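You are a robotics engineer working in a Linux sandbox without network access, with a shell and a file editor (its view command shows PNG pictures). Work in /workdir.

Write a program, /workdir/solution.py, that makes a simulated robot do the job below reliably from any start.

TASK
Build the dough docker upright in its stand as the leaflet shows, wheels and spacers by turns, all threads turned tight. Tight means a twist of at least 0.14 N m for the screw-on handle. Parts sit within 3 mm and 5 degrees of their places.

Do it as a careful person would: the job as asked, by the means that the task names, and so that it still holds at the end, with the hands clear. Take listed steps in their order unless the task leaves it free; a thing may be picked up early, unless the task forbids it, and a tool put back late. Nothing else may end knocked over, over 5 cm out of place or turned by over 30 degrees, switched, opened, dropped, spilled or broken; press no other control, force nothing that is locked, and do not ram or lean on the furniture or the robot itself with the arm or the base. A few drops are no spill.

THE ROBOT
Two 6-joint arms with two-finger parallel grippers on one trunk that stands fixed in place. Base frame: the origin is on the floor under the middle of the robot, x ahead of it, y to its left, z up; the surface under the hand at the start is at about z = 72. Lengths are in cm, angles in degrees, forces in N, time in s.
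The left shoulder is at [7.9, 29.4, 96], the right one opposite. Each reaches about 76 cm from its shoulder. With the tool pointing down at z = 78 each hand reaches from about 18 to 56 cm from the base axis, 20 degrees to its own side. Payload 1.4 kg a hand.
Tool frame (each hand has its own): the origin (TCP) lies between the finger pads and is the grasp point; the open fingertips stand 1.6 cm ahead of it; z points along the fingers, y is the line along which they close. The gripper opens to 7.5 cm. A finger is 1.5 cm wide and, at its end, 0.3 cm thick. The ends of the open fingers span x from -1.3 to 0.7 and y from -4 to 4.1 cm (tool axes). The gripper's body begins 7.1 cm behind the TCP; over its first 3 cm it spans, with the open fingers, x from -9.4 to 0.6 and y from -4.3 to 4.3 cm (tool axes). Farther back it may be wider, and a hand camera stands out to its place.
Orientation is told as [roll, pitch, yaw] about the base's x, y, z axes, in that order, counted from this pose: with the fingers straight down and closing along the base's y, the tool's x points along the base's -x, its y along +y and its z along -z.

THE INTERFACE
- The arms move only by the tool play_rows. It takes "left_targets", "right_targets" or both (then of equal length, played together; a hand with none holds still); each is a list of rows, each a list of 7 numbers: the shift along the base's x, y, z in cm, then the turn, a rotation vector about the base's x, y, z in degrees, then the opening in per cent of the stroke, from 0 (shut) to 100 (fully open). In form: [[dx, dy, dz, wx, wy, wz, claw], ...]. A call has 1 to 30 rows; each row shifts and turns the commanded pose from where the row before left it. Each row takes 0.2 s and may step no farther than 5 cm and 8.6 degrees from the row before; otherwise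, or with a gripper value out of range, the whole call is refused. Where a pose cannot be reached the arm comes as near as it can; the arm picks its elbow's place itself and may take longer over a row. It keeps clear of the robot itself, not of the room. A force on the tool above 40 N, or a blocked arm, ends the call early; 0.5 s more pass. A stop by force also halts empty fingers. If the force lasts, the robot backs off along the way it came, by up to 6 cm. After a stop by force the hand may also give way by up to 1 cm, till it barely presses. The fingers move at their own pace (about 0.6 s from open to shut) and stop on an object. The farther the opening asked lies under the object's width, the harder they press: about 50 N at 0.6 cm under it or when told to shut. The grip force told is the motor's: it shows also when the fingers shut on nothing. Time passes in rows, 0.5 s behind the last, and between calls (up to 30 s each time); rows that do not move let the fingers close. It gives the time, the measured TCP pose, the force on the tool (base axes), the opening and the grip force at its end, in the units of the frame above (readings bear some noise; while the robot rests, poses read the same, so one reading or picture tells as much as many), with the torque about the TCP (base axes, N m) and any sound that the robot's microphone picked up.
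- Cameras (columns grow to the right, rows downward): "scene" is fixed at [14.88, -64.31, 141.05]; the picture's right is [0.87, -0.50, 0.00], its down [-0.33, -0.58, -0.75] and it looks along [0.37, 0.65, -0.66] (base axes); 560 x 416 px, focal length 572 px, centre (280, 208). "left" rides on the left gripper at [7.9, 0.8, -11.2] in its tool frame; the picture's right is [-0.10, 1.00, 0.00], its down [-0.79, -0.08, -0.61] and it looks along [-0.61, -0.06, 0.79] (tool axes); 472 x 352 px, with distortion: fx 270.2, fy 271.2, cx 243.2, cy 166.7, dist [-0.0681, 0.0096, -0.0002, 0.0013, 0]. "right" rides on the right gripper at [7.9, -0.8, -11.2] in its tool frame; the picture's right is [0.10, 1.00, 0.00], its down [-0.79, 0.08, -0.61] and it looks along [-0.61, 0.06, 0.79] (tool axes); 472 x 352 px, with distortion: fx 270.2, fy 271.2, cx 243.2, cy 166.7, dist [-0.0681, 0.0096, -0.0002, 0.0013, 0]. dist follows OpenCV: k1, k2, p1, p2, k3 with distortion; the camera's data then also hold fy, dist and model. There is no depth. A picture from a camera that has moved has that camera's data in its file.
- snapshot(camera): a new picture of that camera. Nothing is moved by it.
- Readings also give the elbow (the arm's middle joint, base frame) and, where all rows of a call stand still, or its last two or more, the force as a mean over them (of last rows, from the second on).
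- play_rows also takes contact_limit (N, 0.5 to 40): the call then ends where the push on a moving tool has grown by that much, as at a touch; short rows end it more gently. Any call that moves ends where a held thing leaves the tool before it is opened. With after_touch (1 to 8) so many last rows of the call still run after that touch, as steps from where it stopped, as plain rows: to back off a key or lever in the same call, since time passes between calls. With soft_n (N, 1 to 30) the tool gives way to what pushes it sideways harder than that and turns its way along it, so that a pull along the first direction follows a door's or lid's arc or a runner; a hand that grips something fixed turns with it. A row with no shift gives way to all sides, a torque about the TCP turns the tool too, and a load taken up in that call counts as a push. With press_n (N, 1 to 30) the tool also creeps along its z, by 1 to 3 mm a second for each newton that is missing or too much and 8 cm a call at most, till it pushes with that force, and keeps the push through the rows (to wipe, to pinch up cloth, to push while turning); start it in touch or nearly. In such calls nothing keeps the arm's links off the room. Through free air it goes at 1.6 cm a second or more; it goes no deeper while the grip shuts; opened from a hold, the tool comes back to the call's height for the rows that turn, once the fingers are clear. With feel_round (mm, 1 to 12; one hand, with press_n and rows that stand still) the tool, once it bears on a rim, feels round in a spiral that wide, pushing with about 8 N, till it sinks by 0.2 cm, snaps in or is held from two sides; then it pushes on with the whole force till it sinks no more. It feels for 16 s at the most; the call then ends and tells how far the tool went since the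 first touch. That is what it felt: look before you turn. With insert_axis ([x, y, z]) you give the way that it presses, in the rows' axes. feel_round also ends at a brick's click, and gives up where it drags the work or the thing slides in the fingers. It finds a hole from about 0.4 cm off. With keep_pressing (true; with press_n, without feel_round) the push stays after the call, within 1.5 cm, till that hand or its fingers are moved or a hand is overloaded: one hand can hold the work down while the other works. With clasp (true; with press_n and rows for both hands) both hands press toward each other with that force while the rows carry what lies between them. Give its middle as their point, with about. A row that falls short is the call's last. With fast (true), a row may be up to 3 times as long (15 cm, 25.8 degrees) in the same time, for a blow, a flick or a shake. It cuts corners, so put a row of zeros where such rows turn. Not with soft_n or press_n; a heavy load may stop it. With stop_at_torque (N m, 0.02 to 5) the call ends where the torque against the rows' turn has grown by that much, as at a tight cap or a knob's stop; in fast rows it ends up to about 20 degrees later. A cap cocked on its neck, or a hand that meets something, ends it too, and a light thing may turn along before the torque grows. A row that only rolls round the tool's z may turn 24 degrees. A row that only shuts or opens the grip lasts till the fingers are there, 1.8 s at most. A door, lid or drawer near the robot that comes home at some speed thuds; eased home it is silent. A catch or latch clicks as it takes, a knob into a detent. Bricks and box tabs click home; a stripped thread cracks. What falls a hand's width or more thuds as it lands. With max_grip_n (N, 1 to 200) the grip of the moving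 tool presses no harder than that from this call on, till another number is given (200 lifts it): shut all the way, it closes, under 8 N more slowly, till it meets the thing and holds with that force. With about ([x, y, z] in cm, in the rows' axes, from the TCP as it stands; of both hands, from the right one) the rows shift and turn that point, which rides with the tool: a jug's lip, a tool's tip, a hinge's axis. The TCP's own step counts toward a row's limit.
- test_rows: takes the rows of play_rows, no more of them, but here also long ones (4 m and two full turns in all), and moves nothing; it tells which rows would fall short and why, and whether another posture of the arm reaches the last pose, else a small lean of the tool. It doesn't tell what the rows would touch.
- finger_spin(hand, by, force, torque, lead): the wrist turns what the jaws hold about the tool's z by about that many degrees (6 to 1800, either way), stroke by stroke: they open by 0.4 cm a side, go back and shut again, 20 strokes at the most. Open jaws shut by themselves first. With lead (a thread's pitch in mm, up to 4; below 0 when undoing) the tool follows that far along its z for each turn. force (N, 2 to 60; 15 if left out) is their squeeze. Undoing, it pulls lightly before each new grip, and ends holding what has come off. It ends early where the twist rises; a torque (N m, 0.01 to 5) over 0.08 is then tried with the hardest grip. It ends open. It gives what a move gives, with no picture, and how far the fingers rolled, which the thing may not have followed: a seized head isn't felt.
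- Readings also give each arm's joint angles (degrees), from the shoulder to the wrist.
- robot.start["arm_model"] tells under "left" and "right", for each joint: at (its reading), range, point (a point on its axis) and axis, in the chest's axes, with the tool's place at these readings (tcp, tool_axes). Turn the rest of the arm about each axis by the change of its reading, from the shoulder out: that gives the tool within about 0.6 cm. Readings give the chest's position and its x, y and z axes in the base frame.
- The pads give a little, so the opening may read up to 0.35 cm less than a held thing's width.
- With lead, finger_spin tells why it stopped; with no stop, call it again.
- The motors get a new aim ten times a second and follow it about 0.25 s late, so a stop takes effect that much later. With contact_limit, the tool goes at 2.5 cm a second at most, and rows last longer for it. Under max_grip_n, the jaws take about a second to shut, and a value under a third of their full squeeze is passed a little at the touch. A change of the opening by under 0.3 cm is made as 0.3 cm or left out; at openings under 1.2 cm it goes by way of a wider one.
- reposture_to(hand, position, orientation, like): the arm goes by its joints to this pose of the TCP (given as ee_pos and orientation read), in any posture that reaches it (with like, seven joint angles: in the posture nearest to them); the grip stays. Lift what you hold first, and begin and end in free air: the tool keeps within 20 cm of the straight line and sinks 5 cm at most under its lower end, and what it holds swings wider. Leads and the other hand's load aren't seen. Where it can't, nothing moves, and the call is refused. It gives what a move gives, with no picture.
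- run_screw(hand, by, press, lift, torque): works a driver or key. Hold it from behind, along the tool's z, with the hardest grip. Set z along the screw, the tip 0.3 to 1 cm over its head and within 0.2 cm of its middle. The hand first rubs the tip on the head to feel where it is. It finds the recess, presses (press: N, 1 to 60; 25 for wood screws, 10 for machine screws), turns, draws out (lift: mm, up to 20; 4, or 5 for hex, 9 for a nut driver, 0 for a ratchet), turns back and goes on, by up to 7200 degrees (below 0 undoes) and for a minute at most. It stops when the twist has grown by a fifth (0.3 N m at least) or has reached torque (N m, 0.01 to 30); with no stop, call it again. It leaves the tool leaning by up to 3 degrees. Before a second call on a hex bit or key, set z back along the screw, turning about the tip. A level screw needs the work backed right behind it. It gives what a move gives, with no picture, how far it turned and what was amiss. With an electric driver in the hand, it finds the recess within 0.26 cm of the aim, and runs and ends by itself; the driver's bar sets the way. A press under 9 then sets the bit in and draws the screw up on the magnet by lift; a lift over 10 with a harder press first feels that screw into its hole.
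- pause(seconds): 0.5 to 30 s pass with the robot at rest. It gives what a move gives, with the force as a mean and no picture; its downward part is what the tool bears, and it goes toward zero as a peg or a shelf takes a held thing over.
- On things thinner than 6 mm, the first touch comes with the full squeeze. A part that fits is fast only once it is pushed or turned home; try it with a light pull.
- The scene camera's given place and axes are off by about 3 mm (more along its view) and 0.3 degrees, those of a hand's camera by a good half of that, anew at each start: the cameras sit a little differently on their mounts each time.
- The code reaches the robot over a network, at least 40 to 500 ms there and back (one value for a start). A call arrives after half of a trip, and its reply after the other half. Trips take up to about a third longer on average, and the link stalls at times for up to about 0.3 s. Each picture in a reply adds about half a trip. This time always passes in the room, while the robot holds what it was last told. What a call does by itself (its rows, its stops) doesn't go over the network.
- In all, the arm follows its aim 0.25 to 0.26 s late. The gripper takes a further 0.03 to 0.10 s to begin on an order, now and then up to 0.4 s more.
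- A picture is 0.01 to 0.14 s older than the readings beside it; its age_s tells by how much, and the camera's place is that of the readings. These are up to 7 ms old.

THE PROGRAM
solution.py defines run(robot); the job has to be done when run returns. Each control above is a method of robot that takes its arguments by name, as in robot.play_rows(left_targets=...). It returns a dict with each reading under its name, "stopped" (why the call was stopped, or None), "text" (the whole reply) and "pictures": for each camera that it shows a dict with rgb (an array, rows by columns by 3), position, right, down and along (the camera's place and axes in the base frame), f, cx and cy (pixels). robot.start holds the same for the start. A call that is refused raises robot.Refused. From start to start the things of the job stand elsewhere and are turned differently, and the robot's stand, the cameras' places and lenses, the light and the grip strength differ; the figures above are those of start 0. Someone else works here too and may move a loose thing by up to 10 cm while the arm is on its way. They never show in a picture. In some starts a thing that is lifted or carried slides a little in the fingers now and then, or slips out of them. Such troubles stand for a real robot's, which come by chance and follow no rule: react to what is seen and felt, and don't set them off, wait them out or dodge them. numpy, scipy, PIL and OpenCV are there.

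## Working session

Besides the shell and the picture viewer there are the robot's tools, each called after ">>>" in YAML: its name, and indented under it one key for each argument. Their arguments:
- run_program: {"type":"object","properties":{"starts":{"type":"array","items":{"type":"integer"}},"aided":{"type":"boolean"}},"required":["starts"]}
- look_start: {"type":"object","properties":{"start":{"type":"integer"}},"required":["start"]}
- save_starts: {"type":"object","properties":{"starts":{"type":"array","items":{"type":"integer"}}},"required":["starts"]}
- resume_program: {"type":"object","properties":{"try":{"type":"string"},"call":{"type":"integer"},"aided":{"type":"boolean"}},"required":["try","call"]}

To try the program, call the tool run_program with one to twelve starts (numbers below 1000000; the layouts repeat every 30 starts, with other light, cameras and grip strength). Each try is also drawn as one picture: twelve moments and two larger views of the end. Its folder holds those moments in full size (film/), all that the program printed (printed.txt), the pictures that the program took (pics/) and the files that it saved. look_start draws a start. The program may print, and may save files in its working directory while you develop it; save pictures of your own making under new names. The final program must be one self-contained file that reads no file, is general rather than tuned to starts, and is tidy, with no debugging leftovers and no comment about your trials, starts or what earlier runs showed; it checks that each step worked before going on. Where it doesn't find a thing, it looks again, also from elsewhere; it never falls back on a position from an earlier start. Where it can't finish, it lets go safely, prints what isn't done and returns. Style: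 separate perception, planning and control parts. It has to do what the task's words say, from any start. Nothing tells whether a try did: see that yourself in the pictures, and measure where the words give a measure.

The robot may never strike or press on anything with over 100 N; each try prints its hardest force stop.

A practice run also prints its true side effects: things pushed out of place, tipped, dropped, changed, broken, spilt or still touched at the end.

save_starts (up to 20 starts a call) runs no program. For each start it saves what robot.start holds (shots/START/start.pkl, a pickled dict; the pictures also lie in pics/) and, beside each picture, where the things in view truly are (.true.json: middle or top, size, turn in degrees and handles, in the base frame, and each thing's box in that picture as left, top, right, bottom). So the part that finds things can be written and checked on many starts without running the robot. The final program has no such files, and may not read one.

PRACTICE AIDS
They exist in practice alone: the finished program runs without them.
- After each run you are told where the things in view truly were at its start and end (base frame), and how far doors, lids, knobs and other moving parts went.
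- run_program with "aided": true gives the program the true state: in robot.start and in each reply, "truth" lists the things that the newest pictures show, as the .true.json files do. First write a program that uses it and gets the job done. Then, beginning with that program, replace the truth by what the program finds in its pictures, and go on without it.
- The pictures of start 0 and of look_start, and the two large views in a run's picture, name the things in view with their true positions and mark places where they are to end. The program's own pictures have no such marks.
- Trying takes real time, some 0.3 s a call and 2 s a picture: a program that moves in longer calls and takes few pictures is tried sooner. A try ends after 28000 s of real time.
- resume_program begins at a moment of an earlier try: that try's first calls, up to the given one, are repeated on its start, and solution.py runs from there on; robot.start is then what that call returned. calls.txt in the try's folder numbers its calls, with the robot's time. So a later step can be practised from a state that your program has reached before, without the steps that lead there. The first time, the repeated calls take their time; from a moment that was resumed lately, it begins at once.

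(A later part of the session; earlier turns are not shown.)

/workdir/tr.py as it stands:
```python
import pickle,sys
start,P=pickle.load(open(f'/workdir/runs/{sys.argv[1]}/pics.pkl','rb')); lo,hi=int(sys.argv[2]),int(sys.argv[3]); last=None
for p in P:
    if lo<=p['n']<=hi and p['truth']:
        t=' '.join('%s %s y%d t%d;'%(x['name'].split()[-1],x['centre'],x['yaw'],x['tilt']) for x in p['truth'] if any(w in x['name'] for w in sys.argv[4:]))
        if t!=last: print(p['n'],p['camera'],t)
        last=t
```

```bash
cd /workdir && awk '$1>=42 && $1<=112' runs/025_start75/log.txt | grep  "OFF\|visit\|SAY\|see\|enter" | cut -c1-140 | head -75; python3 tr.py 025_start75 42 112 spindle stand | cut -c1-120 | head -30
```

```text
  42   78.1    see right spindle ok 0.90 len 660 share 0.82 surp 7 [-0.15  0.02  0.21  0.07  0.36 -0.59]
  45   81.3    see right spindle ok 0.88 len 430 share 0.63 surp 1 [ 0.06  0.13 -0.07  0.31  0.04  1.6 ]
  46   85.3   go visit right [33.92 -5.28 99.59] miss [ 0.09  0.09 -0.16] F [-3.  -2.4 -3.3] Tz -0.02 w 0.89
  47   85.3    see right spindle ok 0.82 len 434 share 0.63 surp 0 [-0.03 -0.   -0.02 -0.08 -0.01  2.79]
  47   85.3    see right stand ok 0.99 len 78 share 0.09 surp 1 [ 0.33  0.01  0.1  -0.07 -0.34  0.15]
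  48   92.3   go visit left [29.25  0.95 81.22] miss [ 0.17 -0.03 -0.  ] F [ 1.  -0.2  1.3] Tz -0.08 w 7.5
  49   92.3    see left stand ok 0.76/0.77 len 688 share 0.94 surp 6 [-0.5  -0.26  0.44  0.03  0.13 -0.47]
  49   92.3    see left spindle ok 0.87 len 119 share 0.18 surp 6 [ 0.19 -0.19 -0.3  -0.1  -0.2   3.13]
  52   94.2    see left spindle ok 0.80 len 192 share 0.28 surp 2 [ 0.03  0.09 -0.28  0.14 -0.06  3.84]
  52   94.2    see left stand ok 0.76/0.76 len 688 share 0.94 surp 4 [-0.12 -0.03  0.09  0.26 -0.24 -0.29]
  52   94.2    see right spindle ok 0.78 len 451 share 0.65 surp 1 [-0.04  0.05  0.03  0.25  0.05  1.96]
  52   94.2    see right stand ok 0.98 len 68 share 0.06 surp 5 [-0.12 -0.12  0.13 -0.25  0.01 -0.09]
  52   94.2  OFF keep_in_sight [ 0.38 -0.03  2.12] tilt 13.0 yaw 0.8 [0.06 0.04 0.04]
  54   95.8    see left spindle ok 0.86 len 281 share 0.43 surp 7 [ 0.25  0.17  0.11 -0.17 -0.16  5.47]
  54   95.8    see left stand ok 0.74/0.74 len 664 share 0.90 surp 3 [-0.04 -0.02 -0.05  0.3  -0.35 -0.15]
  54   95.8  OFF keep_in_sight [ 0.59 -0.25  0.91] tilt 14.0 yaw 1.1 [0.08 0.04 0.03]
  57   97.9    see left spindle ok 0.84 len 318 share 0.50 surp 2 [ 0.08  0.09  0.01  0.07 -0.04  6.56]
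  57   97.9    see left stand ok 0.75/0.76 len 646 share 0.88 surp 1 [-0.08 -0.04 -0.02  0.22 -0.19 -0.11]
  57   97.9  OFF keep_in_sight [ 0.55 -0.58  0.42] tilt 13.7 yaw 1.0 [0.07 0.04 0.03]
  60  100.1    see left spindle ok 0.84 len 316 share 0.49 surp 1 [ 0.02 -0.    0.01  0.01  0.05  6.83]
  60  100.1    see left stand ok 0.76/0.76 len 643 share 0.88 surp 1 [-0.05 -0.02 -0.02  0.19 -0.18 -0.05]
  60  100.1  OFF keep_in_sight [ 0.58 -0.67  0.31] tilt 13.7 yaw 1.0 [0.06 0.04 0.03]
  62  101.3    see left spindle ok 0.84 len 312 share 0.48 surp 1 [ 0.1  -0.03 -0.05 -0.15 -0.28  5.58]
  62  101.3    see left stand ok 0.76 len 637 share 0.87 surp 2 [-0.07 -0.03  0.02  0.1  -0.11 -0.04]
  62  101.3  OFF keep_in_sight [ 0.2  -0.14  0.13] tilt 13.0 yaw 0.8 [0.09 0.05 0.03]
  64  102.5    see left spindle ok 0.85 len 321 share 0.50 surp 1 [ 0.14 -0.03  0.   -0.16 -0.31  6.64]
  64  102.5    see left stand ok 0.75/0.75 len 640 share 0.87 surp 1 [-0.04 -0.02  0.    0.14 -0.14 -0.07]
  64  102.5  OFF keep_in_sight [ 0.24 -0.06  0.25] tilt 13.4 yaw 0.9 [0.09 0.05 0.03]
  65  106.6   go enter right [33.56 -5.73 94.27] miss [-0.02  0.05  1.37] F [-2.4 -3.3  3.5] Tz -0.01 w 0.89
  66  106.6    see left spindle ok 0.82 len 284 share 0.45 surp 1 [-0.   -0.   -0.03  0.01 -0.03  6.87]
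  66  106.6    see left stand ok 0.74/0.74 len 608 share 0.83 surp 1 [-0.03 -0.02 -0.02  0.16 -0.11 -0.09]
  66  106.6  OFF enter [ 0.16  0.08 -0.05] tilt 1.8 yaw -0.3 [0.12 0.06 0.04]
  70  109.4    see left spindle ok 0.83 len 187 share 0.28 surp 1 [ 0.02 -0.03 -0.11  0.08 -0.18  6.64]
  70  109.4    see left stand ok 0.75/0.75 len 686 share 0.93 surp 1 [-0.03 -0.02  0.05  0.14 -0.03 -0.13]
  70  109.4    see right spindle ok 0.82 len 453 share 0.66 surp 1 [-0.13  0.06  0.03  0.28  0.48  4.27]
  70  109.4    see right stand ok 0.95 len 114 share 0.13 surp 3 [ 0.14 -0.05  0.1  -0.19 -0.2   0.1 ]
  70  109.4  OFF keep_in_sight [0.24 0.18 2.33] tilt 13.3 yaw -0.9 [0.06 0.04 0.03]
  72  111.2    see left spindle ok 0.82 len 283 share 0.44 surp 3 [ 0.12  0.05 -0.11 -0.1  -0.15  7.85]
  72  111.2    see left stand ok 0.74/0.74 len 659 share 0.90 surp 1 [-0.11 -0.05  0.02  0.12 -0.04 -0.11]
  72  111.2  OFF keep_in_sight [0.8  0.21 0.86] tilt 13.7 yaw -0.7 [0.07 0.04 0.03]
  76  114.1    see left spindle ok 0.82 len 319 share 0.50 surp 2 [-0.08  0.01 -0.1   0.05  0.15  6.65]
  76  114.1    see left stand ok 0.74/0.74 len 629 share 0.86 surp 0 [-0.09 -0.06 -0.01  0.12 -0.07 -0.11]
  76  114.1  OFF keep_in_sight [0.5  0.44 0.2 ] tilt 13.7 yaw -0.9 [0.07 0.05 0.03]
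  77  114.1    see left spindle ok 0.83 len 318 share 0.50 surp 1 [-0.02 -0.01  0.01 -0.09  0.1   6.67]
  77  114.1    see left stand ok 0.74/0.74 len 632 share 0.86 surp 1 [-0.05 -0.01 -0.03  0.14 -0.11 -0.06]
  77  114.1  OFF keep_in_sight [0.5  0.44 0.2 ] tilt 13.6 yaw -0.8 [0.06 0.04 0.02]
  79  115.7    see left spindle ok 0.78 len 311 share 0.50 surp 2 [ 0.17  0.02  0.02  0.   -0.21  7.38]
  79  115.7    see left stand ok 0.75/0.75 len 635 share 0.86 surp 0 [-0.05 -0.02 -0.01  0.08 -0.06 -0.05]
  79  115.7  OFF keep_in_sight [0.12 0.14 0.2 ] tilt 12.8 yaw -1.0 [0.1  0.05 0.03]
  81  117.0    see left spindle ok 0.83 len 310 share 0.50 surp 1 [-0.06 -0.05  0.08 -0.12  0.23  5.99]
  81  117.0    see left stand ok 0.76 len 635 share 0.87 surp 1 [ 0.01  0.01 -0.05  0.11 -0.14 -0.01]
  81  117.0  OFF keep_in_sight [-0.11  0.1   0.1 ] tilt 12.2 yaw -1.0 [0.1  0.05 0.03]
  82  121.6   go enter right [34.01 -5.63 94.31] miss [-0.3   0.05  1.45] F [3.1 1.5 6.6] Tz 0.01 w 0.88
  83  121.6    see left spindle ok 0.82 len 286 share 0.46 surp 1 [ 0.03  0.18 -0.09  0.21 -0.1   7.64]
  83  121.6    see left stand ok 0.72/0.72 len 611 share 0.83 surp 0 [-0.09 -0.08 -0.03  0.12 -0.02  0.2 ]
  83  121.6  OFF enter [ 0.09  0.09 -0.05] tilt 1.1 yaw -0.3 [0.11 0.05 0.03]
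  87  124.3    see left spindle ok 0.87 len 185 share 0.27 surp 2 [ 0.11 -0.13 -0.02 -0.04 -0.18  9.43]
  87  124.3    see left stand ok 0.76 len 686 share 0.93 surp 1 [-0.04 -0.01  0.03  0.08 -0.02 -0.1 ]
  87  124.3    see right spindle ok 0.84 len 432 share 0.65 surp 3 [-0.21  0.08 -0.01  0.35  0.64  7.65]
  87  124.3    see right stand ok 0.93 len 218 share 0.26 surp 3 [ 0.32  0.03  0.01 -0.09 -0.31  0.36]
  87  124.3  OFF keep_in_sight [-0.53  0.03  2.46] tilt 13.5 yaw 3.1 [0.06 0.03 0.04]
  89  126.1    see left spindle ok 0.85 len 305 share 0.49 surp 5 [ 0.13  0.07 -0.21  0.01 -0.33  8.62]
  89  126.1    see left stand ok 0.73/0.72 len 644 share 0.88 surp 5 [-0.14 -0.07  0.09  0.07  0.08 -0.12]
  89  126.1  OFF keep_in_sight [-0.43  0.37  0.47] tilt 13.7 yaw 3.3 [0.06 0.04 0.03]
  93  129.2    see left spindle ok 0.80 len 304 share 0.49 surp 4 [ 0.18 -0.21 -0.01 -0.33 -0.54  7.59]
  93  129.2    see left stand ok 0.72/0.73 len 647 share 0.88 surp 1 [-0.12 -0.06  0.05  0.1   0.1   0.01]
  93  129.2  OFF keep_in_sight [-0.76  0.38  0.37] tilt 14.0 yaw 3.5 [0.07 0.04 0.03]
  96  131.4    see left spindle ok 0.83 len 305 share 0.49 surp 5 [0.04 0.17 0.09 0.09 0.01 9.42]
  96  131.4    see left stand ok 0.72/0.72 len 641 share 0.88 surp 1 [-0.01 -0.01 -0.04  0.18 -0.07 -0.01]
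  96  131.4  OFF keep_in_sight [-0.5   0.19  0.32] tilt 13.6 yaw 3.7 [0.07 0.04 0.03]
  98  132.6    see left spindle ok 0.86 len 303 share 0.48 surp 3 [-0.07 -0.01  0.1  -0.03  0.22  9.63]
  98  132.6    see left stand ok 0.73/0.73 len 635 share 0.87 surp 1 [ 0.02  0.01 -0.06  0.2  -0.11  0.02]
  98  132.6  OFF keep_in_sight [-0.11 -0.08  0.23] tilt 13.0 yaw 3.7 [0.09 0.05 0.03]
 100  133.9    see left spindle ok 0.85 len 301 share 0.48 surp 2 [ 0.02 -0.05  0.06 -0.14  0.02  9.88]
 100  133.9    see left stand ok 0.73/0.73 len 638 share 0.87 surp 1 [-0.02 -0.02 -0.04  0.16 -0.07  0.08]
42 right stand [34.1, -5.2, 74.6] y-81 t0; spindle [35.6, -39.4, 83.9] y-87 t0;
45 right stand [34.1, -5.2, 74.6] y-81 t0; spindle [35.4, -39.3, 91.1] y-84 t0;
47 right stand [34.1, -5.2, 74.6] y-81 t0; spindle [34.3, -5.0, 92.9] y14 t0;
49 left stand [34.1, -5.2, 74.6] y-81 t0; spindle [34.3, -5.0, 92.9] y15 t0;
51 left stand [34.1, -5.2, 74.6] y-81 t0; spindle [32.6, -6.8, 89.8] y14 t13;
54 left stand [34.1, -5.2, 74.6] y-81 t0; spindle [32.8, -6.8, 88.6] y14 t14;
57 left stand [34.1, -5.2, 74.6] y-81 t0; spindle [33.2, -6.8, 88.0] y14 t14;
60 left stand [34.1, -5.2, 74.6] y-81 t0; spindle [33.3, -6.7, 87.9] y14 t14;
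62 left stand [34.1, -5.2, 74.6] y-81 t0; spindle [32.9, -7.1, 87.8] y14 t13;
64 left stand [34.1, -5.2, 74.6] y-81 t0; spindle [32.9, -7.1, 87.9] y14 t13;
66 left stand [34.1, -5.2, 74.6] y-81 t0; spindle [34.0, -5.5, 87.8] y15 t2;
69 left stand [34.1, -5.2, 74.6] y-81 t0; spindle [36.0, -6.4, 89.9] y16 t14;
72 left stand [34.1, -5.2, 74.6] y-81 t0; spindle [36.0, -6.1, 88.5] y17 t14;
76 left stand [34.1, -5.2, 74.6] y-81 t0; spindle [35.8, -6.3, 87.8] y17 t14;
79 left stand [34.1, -5.2, 74.6] y-81 t0; spindle [36.1, -6.5, 87.8] y16 t13;
81 left stand [34.1, -5.2, 74.6] y-81 t0; spindle [36.1, -6.6, 87.8] y16 t13;
83 left stand [34.1, -5.2, 74.6] y-81 t0; spindle [34.2, -5.4, 87.8] y16 t2;
86 left stand [34.1, -5.2, 74.6] y-81 t0; spindle [35.7, -3.6, 90.0] y19 t13;
89 left stand [34.1, -5.2, 74.6] y-81 t0; spindle [35.4, -3.5, 88.1] y20 t14;
93 left stand [34.1, -5.2, 74.6] y-81 t0; spindle [35.4, -3.8, 88.0] y20 t14;
96 left stand [34.1, -5.2, 74.6] y-81 t0; spindle [35.5, -3.6, 87.9] y20 t14;
98 left stand [34.1, -5.2, 74.6] y-81 t0; spindle [35.7, -3.3, 87.9] y21 t13;
102 left stand [34.1, -5.2, 74.6] y-81 t0; spindle [34.3, -4.8, 87.9] y21 t3;
105 left stand [34.1, -5.2, 74.6] y-81 t0; spindle [33.1, -6.8, 89.9] y15 t13;
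108 left stand [34.1, -5.2, 74.6] y-81 t0; spindle [33.4, -6.9, 88.6] y15 t14;
111 left stand [34.1, -5.2, 74.6] y-81 t0; spindle [33.3, -6.7, 88.0] y15 t13;
```

```bash
cd /workdir && wc -l src/*.py && cat mk.sh build.py ed.py && cat src/h_planning.py
```

```text
   210 src/a_geometry.py
    90 src/b_kinematics.py
   254 src/d_edges.py
   142 src/e_models.py
   132 src/f_belief.py
   133 src/g_eyes.py
   192 src/g_finder.py
   270 src/h_planning.py
   154 src/i_control.py
    56 src/j_mover.py
    85 src/k_scout.py
   118 src/l_hands.py
   240 src/m_fitting.py
   163 src/n_job.py
  2239 total
#!/bin/sh
# usage: mk.sh [state.pkl] [extra.py] -> solution.py = sources + devkit
cd /workdir; (cat src/*.py devkit.py
if [ -n "$1" ]; then python3 -c "import base64,zlib,sys;print('STATE=pickle.loads(zlib.decompress(base64.b64decode(%r)))'%base64.b64encode(zlib.compress(open('$1','rb').read())))"; else echo STATE=None; fi
if [ -n "$2" ]; then cat $2; fi) > solution.py; python3 -c "import ast;ast.parse(open('solution.py').read())"
import glob
def source(): return ''.join(open(f).read() for f in sorted(glob.glob('/workdir/src/*.py')))
if __name__=='__main__':
    open('/workdir/solution.py','w').write(source()); open('/workdir/lib.py','w').write(source())
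def sub(f,a,b):
    import glob
    f=glob.glob('/workdir/src/'+f+'*')[0]; s=open(f).read(); assert s.count(a)==1,(f,a,s.count(a)); open(f,'w').write(s.replace(a,b))
def cut(f,a,b,new):
    """replace from the start of a up to the start of b"""
    import glob
    f=glob.glob('/workdir/src/'+f+'*')[0]; s=open(f).read(); assert s.count(a)==1,(f,a,s.count(a)); i=s.index(a); j=s.index(b,i+1) if b else len(s); open(f,'w').write(s[:i]+new+s[j:])


# ======================================================================================
# Planning: free postures, paths, viewpoints and grasps.
# ======================================================================================

TABLE_TOP = box(200, 300, 60, TABLE).moved(shift(x=110))
OWN_BODY = [box(60, 96, 0, 85).moved(shift(x=-16)), box(20, 36, 85, 140).moved(shift(x=-4)),
            *(drum(4, 85, 101).moved(shift(6, y)) for y in (30, -30))]
FAR = 4.0
APPROACH = 5.0


def tool_axes(yaw, tilt, lean=0.0):
    """Fingers that point toward yaw, raised by tilt from straight down, the camera beneath them."""
    return spins(UP, yaw) @ spins([0, -1, 0], tilt) @ spins([1, 0, 0], lean) @ FINGERS_DOWN


def poses(positions, axes):
    result = np.zeros(axes.shape[:-2] + (4, 4))
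    result[..., :3, :3], result[..., :3, 3], result[..., 3, 3] = axes, positions, 1
    return result


def grid(*values):
    return [axis.ravel() for axis in np.meshgrid(*(np.asarray(v, float) for v in values), indexing='ij')]


def between(a, b, step):
    """Postures from a (left out) to b, no joint moving more than step from one to the next."""
    count = max(1, int(np.ceil(np.abs(b - a).max() / step)))
    return a + (b - a) * np.arange(1, count + 1)[:, None] / count


def room_round(points, tools, blocks):
    """For each tool pose: the least distance of these points of the tool from the blocks, FAR at most."""
    middle = (points.min(0) + points.max(0)) / 2
    radius = np.linalg.norm(points - middle, axis=1).max()
    placed = points @ np.swapaxes(tools[:, :3, :3], 1, 2) + tools[:, None, :3, 3]
    room = np.full(len(tools), FAR)
    for block in blocks:
        near = block.distance(tools[:, :3, :3] @ middle + tools[:, :3, 3]) - radius < room
        if near.any():
            room[near] = np.minimum(room[near], block.distance(placed[near]).min(1))
    return room


class Planner:
    """All postures here are true ones: the joint readings plus the errors that the belief has found."""

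    def __init__(self, belief, openings):
        self.belief, self.kinematics, self.openings = belief, belief.kinematics, openings
        self.keep_out, self.failed_grasps = [], []
        self.random = np.random.default_rng(0)

    def slack(self, hand, joints):
        return self.kinematics[hand].slack(joints - self.belief.joint_error(hand))

    def strain(self, hand, joints):
        """How awkward postures are: near a limit, or with the wrist far from straight. Infinite if out of reach."""
        slack = self.slack(hand, joints)
        strain = np.maximum(15 - slack, 0) / 10 + np.abs(joints[..., 4] - 90) / 60 + np.abs(joints[..., 5]) / 200
        return np.where(slack > 3, strain, np.inf)

    def thing_blocks(self, names):
        return [block.moved(self.belief.place(name)) for name in names for block in self.belief.models[name].blocks]

    def held_by(self, hand):
        return [name for name in self.belief.models if self.belief.parents[name] == hand]

    def arm_blocks(self, hand):
        joints = self.belief.true_joints(hand)
        tool, marks = self.kinematics[hand].forward(joints), self.kinematics[hand].skeleton(joints)
        blocks = [block.moved(tool) for block in gripper_at(hand, self.openings[hand]).blocks]
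        blocks += [rod(a, b, 4.0) for a, b in zip(marks, marks[1:])]
        return [Block(block.place, block.half + [0, 0, 1.5], block.radius + 1.5) for block in blocks]

    def obstacles(self, hand):
        names = [name for name in self.belief.models if self.belief.parents[name] != hand]
        return [TABLE_TOP, *self.keep_out, *self.thing_blocks(names), *self.arm_blocks(other(hand))]

    def body_room(self, hand, joints, blocks):
        """The room round the arm behind its fingers. The robot shuns its own body by where it reads the arm to be."""
        kinematics, skin = self.kinematics[hand], gripper_at(hand, STROKE).body_skin
        marks = kinematics.skeleton(joints)
        forearm = marks[:, 1:2] + (marks[:, 2:3] - marks[:, 1:2]) * np.linspace(0, 1, 7)[:, None]
        links = np.concatenate([forearm, marks[:, 3:]], axis=1)
        rooms = [block.distance(links).min(1) - 4.0 for block in blocks]
        rooms.append(room_round(skin, kinematics.forward(joints), [*blocks, *OWN_BODY]))
        rooms.append(room_round(skin, kinematics.forward(joints - self.belief.joint_error(hand)), OWN_BODY) - 1.5)
        return np.min(rooms, axis=0)

    def clearance(self, hand, joints, blocks):
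        """For each posture: the room round the whole arm and what it holds."""
        load = [carry(self.belief.values[name] @ shift(z=-slide), self.belief.models[name].skin)
                for name in self.held_by(hand) for slide in {0.0, self.belief.models[name].slide}]
        front = np.vstack([gripper_at(hand, self.openings[hand]).finger_skin, *load])
        return np.minimum(room_round(front, self.kinematics[hand].forward(joints), [*blocks, *OWN_BODY]),
                          self.body_room(hand, joints, blocks))

    def path(self, hand, goal, margin=2.0):
        """Postures that lead to goal with margin all round, by way of up to three others; or None."""
        start, blocks = self.belief.true_joints(hand), self.obstacles(hand)
        kinematics = self.kinematics[hand]
        ends = self.clearance(hand, np.array([start, goal]), blocks) - 0.15
        spots = kinematics.forward(np.array([start, goal]))[:, :3, 3]

        def is_free(postures):
            away = np.linalg.norm(kinematics.forward(postures)[:, None, :3, 3] - spots, axis=2)
            return np.all(self.clearance(hand, postures, blocks) >= np.minimum(margin, (ends + 0.15 * away).min(1)))

        routes = [[goal]]
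        for spread in (3, 6, 11, 18, 28):
            lifts = self.random.normal([0, -0.9, 0.2, -0.2, 0, 0], [0.4, 0.6, 0.8, 0.9, 0.6, 0.6], (3, 25, 6)) * spread
            first, middle, last = lifts + np.array([start, (start + goal) / 2, goal])[:, None]
            options = [[a, goal] for a in (*middle, *first[:8], *last[:8])] + [[a, b, goal] for a, b in zip(first, last)]
            options += [[a, m, b, goal] for a, m, b in zip(first, middle, last)] if spread > 6 else []
            options = [route for route in options if self.slack(hand, np.array(route[:-1])).min() > 2]
            routes += sorted(options, key=lambda route: np.abs(np.diff([start, *route], axis=0)).max(1).sum())
        for route in routes if ends[1] > 0 else ():
            legs = list(zip([start, *route], route))
            if is_free(np.array(route)) and all(is_free(between(a, b, 1.5)) for a, b in legs):
                return np.vstack([between(a, b, 4.0) for a, b in legs])
        return None

    def line(self, hand, goal, step=1.5):
        """Postures that take the tool straight to a pose, as far as the arm can follow."""
        start = self.belief.place(hand)
        way, turning = np.split(step_between(start, goal), 2)
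        count = max(1, int(np.ceil(max(np.linalg.norm(way) / step, np.linalg.norm(turning) / 6))))
        tools = [pose(start[:3, 3] + way * k / count, rotation(turning * k / count) @ start[:3, :3]) for k in range(1, count + 1)]
        postures = self.kinematics[hand].solve(tools)
        return postures[np.logical_and.accumulate(self.slack(hand, postures) > -4)]

    def free_postures(self, hand, tools, cost, margin=2.5):
        """Of tool poses with these costs, the free postures, cheapest first."""
        joints = self.kinematics[hand].solve(tools)
        cost = cost + self.strain(hand, joints)
        order = [k for k in np.argsort(cost) if np.isfinite(cost[k])]
        blocks = self.obstacles(hand)
        for first in range(0, len(order), 40):
            batch = joints[order[first:first + 40]]
            yield from batch[self.clearance(hand, batch, blocks) >= margin]

    def viewpoints(self, hand, target, distance, dip, toward=None, rise=8.0):
        """Free postures whose camera has target rise degrees above its axis, best first.

        It is wanted at this distance, looking down by dip degrees, and toward this heading if one is given.
        """
        mount = self.belief.values[hand + ' camera']
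        ray = mount[:3, :3] @ rotation([rise, 0, 0]) @ UP
        outward = heading(target - self.kinematics[hand].points[0])
        yaw, tilt, away = grid(outward + np.arange(-100, 101, 10), np.arange(-35, 71, 5), distance * np.array([0.85, 1, 1.2, 1.45]))
        axes = tool_axes(yaw, tilt)
        sight = axes @ ray
        tools = poses(target - sight * away[:, None] - axes @ mount[:3, 3], axes)
        cost = np.abs(np.log(away / distance)) * 5 + np.abs(np.degrees(np.arcsin(-sight[:, 2])) - dip) / 20
        return self.free_postures(hand, tools, cost + (0 if toward is None else np.abs(wrap(yaw - toward)) / 15))

    def entry(self, seat):
        return self.belief.place(seat.base) @ shift(z=seat.entry)

    def deliveries(self, hand, holds, seat):
        """For each hold (rows) and each turn of the thing on its seat (columns): the tool's pose at the entry, and its cost."""
        entry, kinematics = self.entry(seat), self.kinematics[hand]
        turned = np.array([turn(z=angle) @ inverse(seat.foot) for angle in range(0, 360, max(seat.key, 10))]) @ holds[:, None]
        postures = [kinematics.solve(entry @ move @ turned) for move in seat.moves]
        costs = np.max([self.strain(hand, joints) for joints in postures], axis=0)
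        for joints in postures if seat.sweeps else ():
            able = np.isfinite(costs)
            room = self.body_room(hand, joints[able], []) if able.any() else 0
            costs[able] += np.where(room > 0.3, np.maximum(2.5 - room, 0) / 2, np.inf)
        return entry @ turned, costs

    def grasps(self, name, seat=None):
        """The ways in which a hand can take a thing and then bring it to a seat, best first."""
        model, place = self.belief.models[name], self.belief.place(name)
        holds, costs = model_holds(model, seat)
        others = [thing for thing in self.belief.models if thing != name and self.belief.parents[thing] not in HANDS]
        boards = [thing for thing in others if self.belief.models[thing] is BOARD]
        floors = [TABLE_TOP, *self.thing_blocks(boards)]
        things = self.thing_blocks(thing for thing in others if thing not in boards)
        stations = np.array([shift(z=rise) @ place @ holds for rise in (0, APPROACH / 2, APPROACH)])
        for failed in self.failed_grasps:
            alike = np.einsum('ij,nij->n', failed[:3, :3], stations[0, :, :3, :3]) > 2.8
            costs = costs + 1.5 * alike * (np.linalg.norm(stations[0, :, :3, 3] - failed[:3, 3], axis=1) < 2)
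        found = []
        for hand in HANDS:
            joints = self.kinematics[hand].solve(stations)
            total = costs + self.strain(hand, joints).max(0) + max(0, -side_of(hand) * place[1, 3]) / 20
            index = np.flatnonzero(np.isfinite(total))
            if seat and len(index):
                total[index] += self.deliveries(hand, holds[index], seat)[1].min(1)
                index = index[np.isfinite(total[index])]
            if not len(index):
                continue
            body = np.min([self.body_room(hand, station[index], floors + things) for station in joints], axis=0)
            for gap in model.gaps:
                opening = min(model.width + 2 * gap, STROKE)
                skin = np.vstack([gripper_at(hand, width).finger_skin for width in (opening, model.width)])
                below = room_round(skin, stations[0, index], floors)
                beside = np.min([room_round(skin, station[index], things) for station in stations], axis=0)
                tight = np.maximum(1.2 - beside, 0) * 2 + np.maximum(2 - body, 0) + (model.gaps[0] - gap) * 2
                found += [Grasp(total[index[k]] + tight[k], name, hand, holds[index[k]], opening)
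                          for k in np.flatnonzero((below > 0.1) & (beside > 0.15) & (body > 0.9))]
        return sorted(found, key=lambda grasp: grasp.cost)

    def ground_under(self, point, reach):
        """The height of the level ground round a point; None where a board's edge runs there."""
        boards = self.thing_blocks(name for name, model in self.belief.models.items() if model is BOARD)
        beyond = min((np.max(np.abs(carry(inverse(block.place), point))[:2] - block.half[:2]) for block in boards), default=0)
        return TABLE + BOARD_HEIGHT if beyond < -reach else TABLE if beyond > reach and len(boards) == 2 else None

    def resting_places(self, hand, name, seat=None):
        """Free, level places on which a hand can lay what it holds. With a seat: only those good for going on to it."""
        belief, model = self.belief, self.belief.models[name]
        things = self.thing_blocks(thing for thing, kind in belief.models.items() if thing != name and kind is not BOARD)
        reach, spots = np.linalg.norm(model.skin[:, :2], axis=1).max(), []
        for x, y in zip(*grid(np.arange(27, 50, 3), np.arange(-42, 43, 3))):
            ground = self.ground_under([x, y, TABLE], reach + 0.5)
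            if ground and min(block.distance(np.array([x, y, ground + 0.5])) for block in things) > reach + 3:
                spots.append([x, y, ground + model.rest])
        if not spots:
            return
        places = np.array([pose(spot) @ turn(z=angle) for spot in spots for angle in range(0, 360, 20)])
        hold = inverse(belief.values[name])
        stations = [self.kinematics[hand].solve(shift(z=rise) @ places @ hold) for rise in (0, APPROACH)]
        costs = np.max([self.strain(hand, joints) for joints in stations], axis=0) / 2
        costs += np.linalg.norm(places[:, :2, 3] - [38, 0.6 * belief.spot(name)[1]], axis=1) / 15 + (places[:, 2, 3] < TABLE + model.rest + 0.5)
        if model is HANDLE and seat:
            toward = unit(self.kinematics[hand].points[0][:2] - places[:, :2, 3])
            costs += 2 * (1 - (toward * places[:, :2, 0]).sum(1))
        blocks = [TABLE_TOP, *things]
        for k in [k for k in np.argsort(costs) if np.isfinite(costs[k])][:60]:
            if self.body_room(hand, np.array([joints[k] for joints in stations]), blocks).min() > 1.5:
                before = belief.saved()
                belief.put(name, places[k], np.zeros(6))
                good = not seat or bool(self.grasps(name, seat))
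                belief.restore(before)
                if good:
                    yield places[k]


Grasp = collections.namedtuple('Grasp', 'cost name hand hold opening')

# Where a thing goes: its foot enters the base at a height, turned by a multiple of key. The tool must be able to make the moves
# from there, which may sweep near the robot's body. The other camera watches from a distance, looking down by dip.
Seat = collections.namedtuple('Seat', 'base entry foot key moves sweeps distance dip')
QUARTER = 90.0
DEEPEST = 6.2
SEATS = {SPINDLE: Seat('stand', SOCKET_TOP, np.eye(4), 90, [shift(z=5), shift(z=SOCKET_FLOOR - SOCKET_TOP)], False, 22, 20),
         HANDLE: Seat('spindle', TIP, MOUTH, 1, [shift(z=2.5), turn(z=-QUARTER / 2), turn(z=-QUARTER - 5)], True, 19, 10),
         **{ring: Seat('spindle', TIP, shift(z=-ring.height / 2), 1, [shift(z=2.5), shift(z=-DEEPEST - 0.6)], False, 19, 10)
            for ring in (WHEEL, SPACER)}}


def model_holds(model, seat):
    """Tool poses in a thing's own axes by which it can be held, and how little each is liked. Steep ones don't do for a seat."""
    if model is SPINDLE:
        yaw, tilt = grid(np.arange(0, 360, 10), [15, 20, 25, 30, 35])
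        return poses([0, 0, TIP - 4.5], tool_axes(yaw, tilt)), np.abs(tilt - 22) / 15
    if model is HANDLE:
        yaw, tilt, lean, along = grid([180, 0], [-14, 0, 12, 24], [0, -12, 12, -22, 22], [0.9, -0.5])
        axes = tool_axes(yaw, tilt, lean)
        tips = np.column_stack([along, 0 * yaw, -0.9 + 0.013 * np.abs(tilt) + 0.04 * np.abs(lean)])
        return poses(tips - axes @ [0, 0, 1.6], axes), np.abs(tilt) / 20 + np.abs(lean) / 12 + (0.9 - along) / 2
    yaw, tilt, up = grid(np.arange(0, 360, 9), np.arange(17 if seat else -4, 53, 7), [0.22, 0.45])
    axes, back = tool_axes(yaw, tilt), (0.4 if model is WHEEL else 0.15) - 0.02 * np.maximum(tilt - 31, 0)
    corners = spins(UP, yaw)[:, :, 0] * -back[:, None] + (up - model.height / 2)[:, None] * UP
    return poses(corners - axes @ Gripper.CORNER, axes), np.maximum((31 - tilt) / 12, (tilt - 31) / 7) + (up - 0.22) * 5
```

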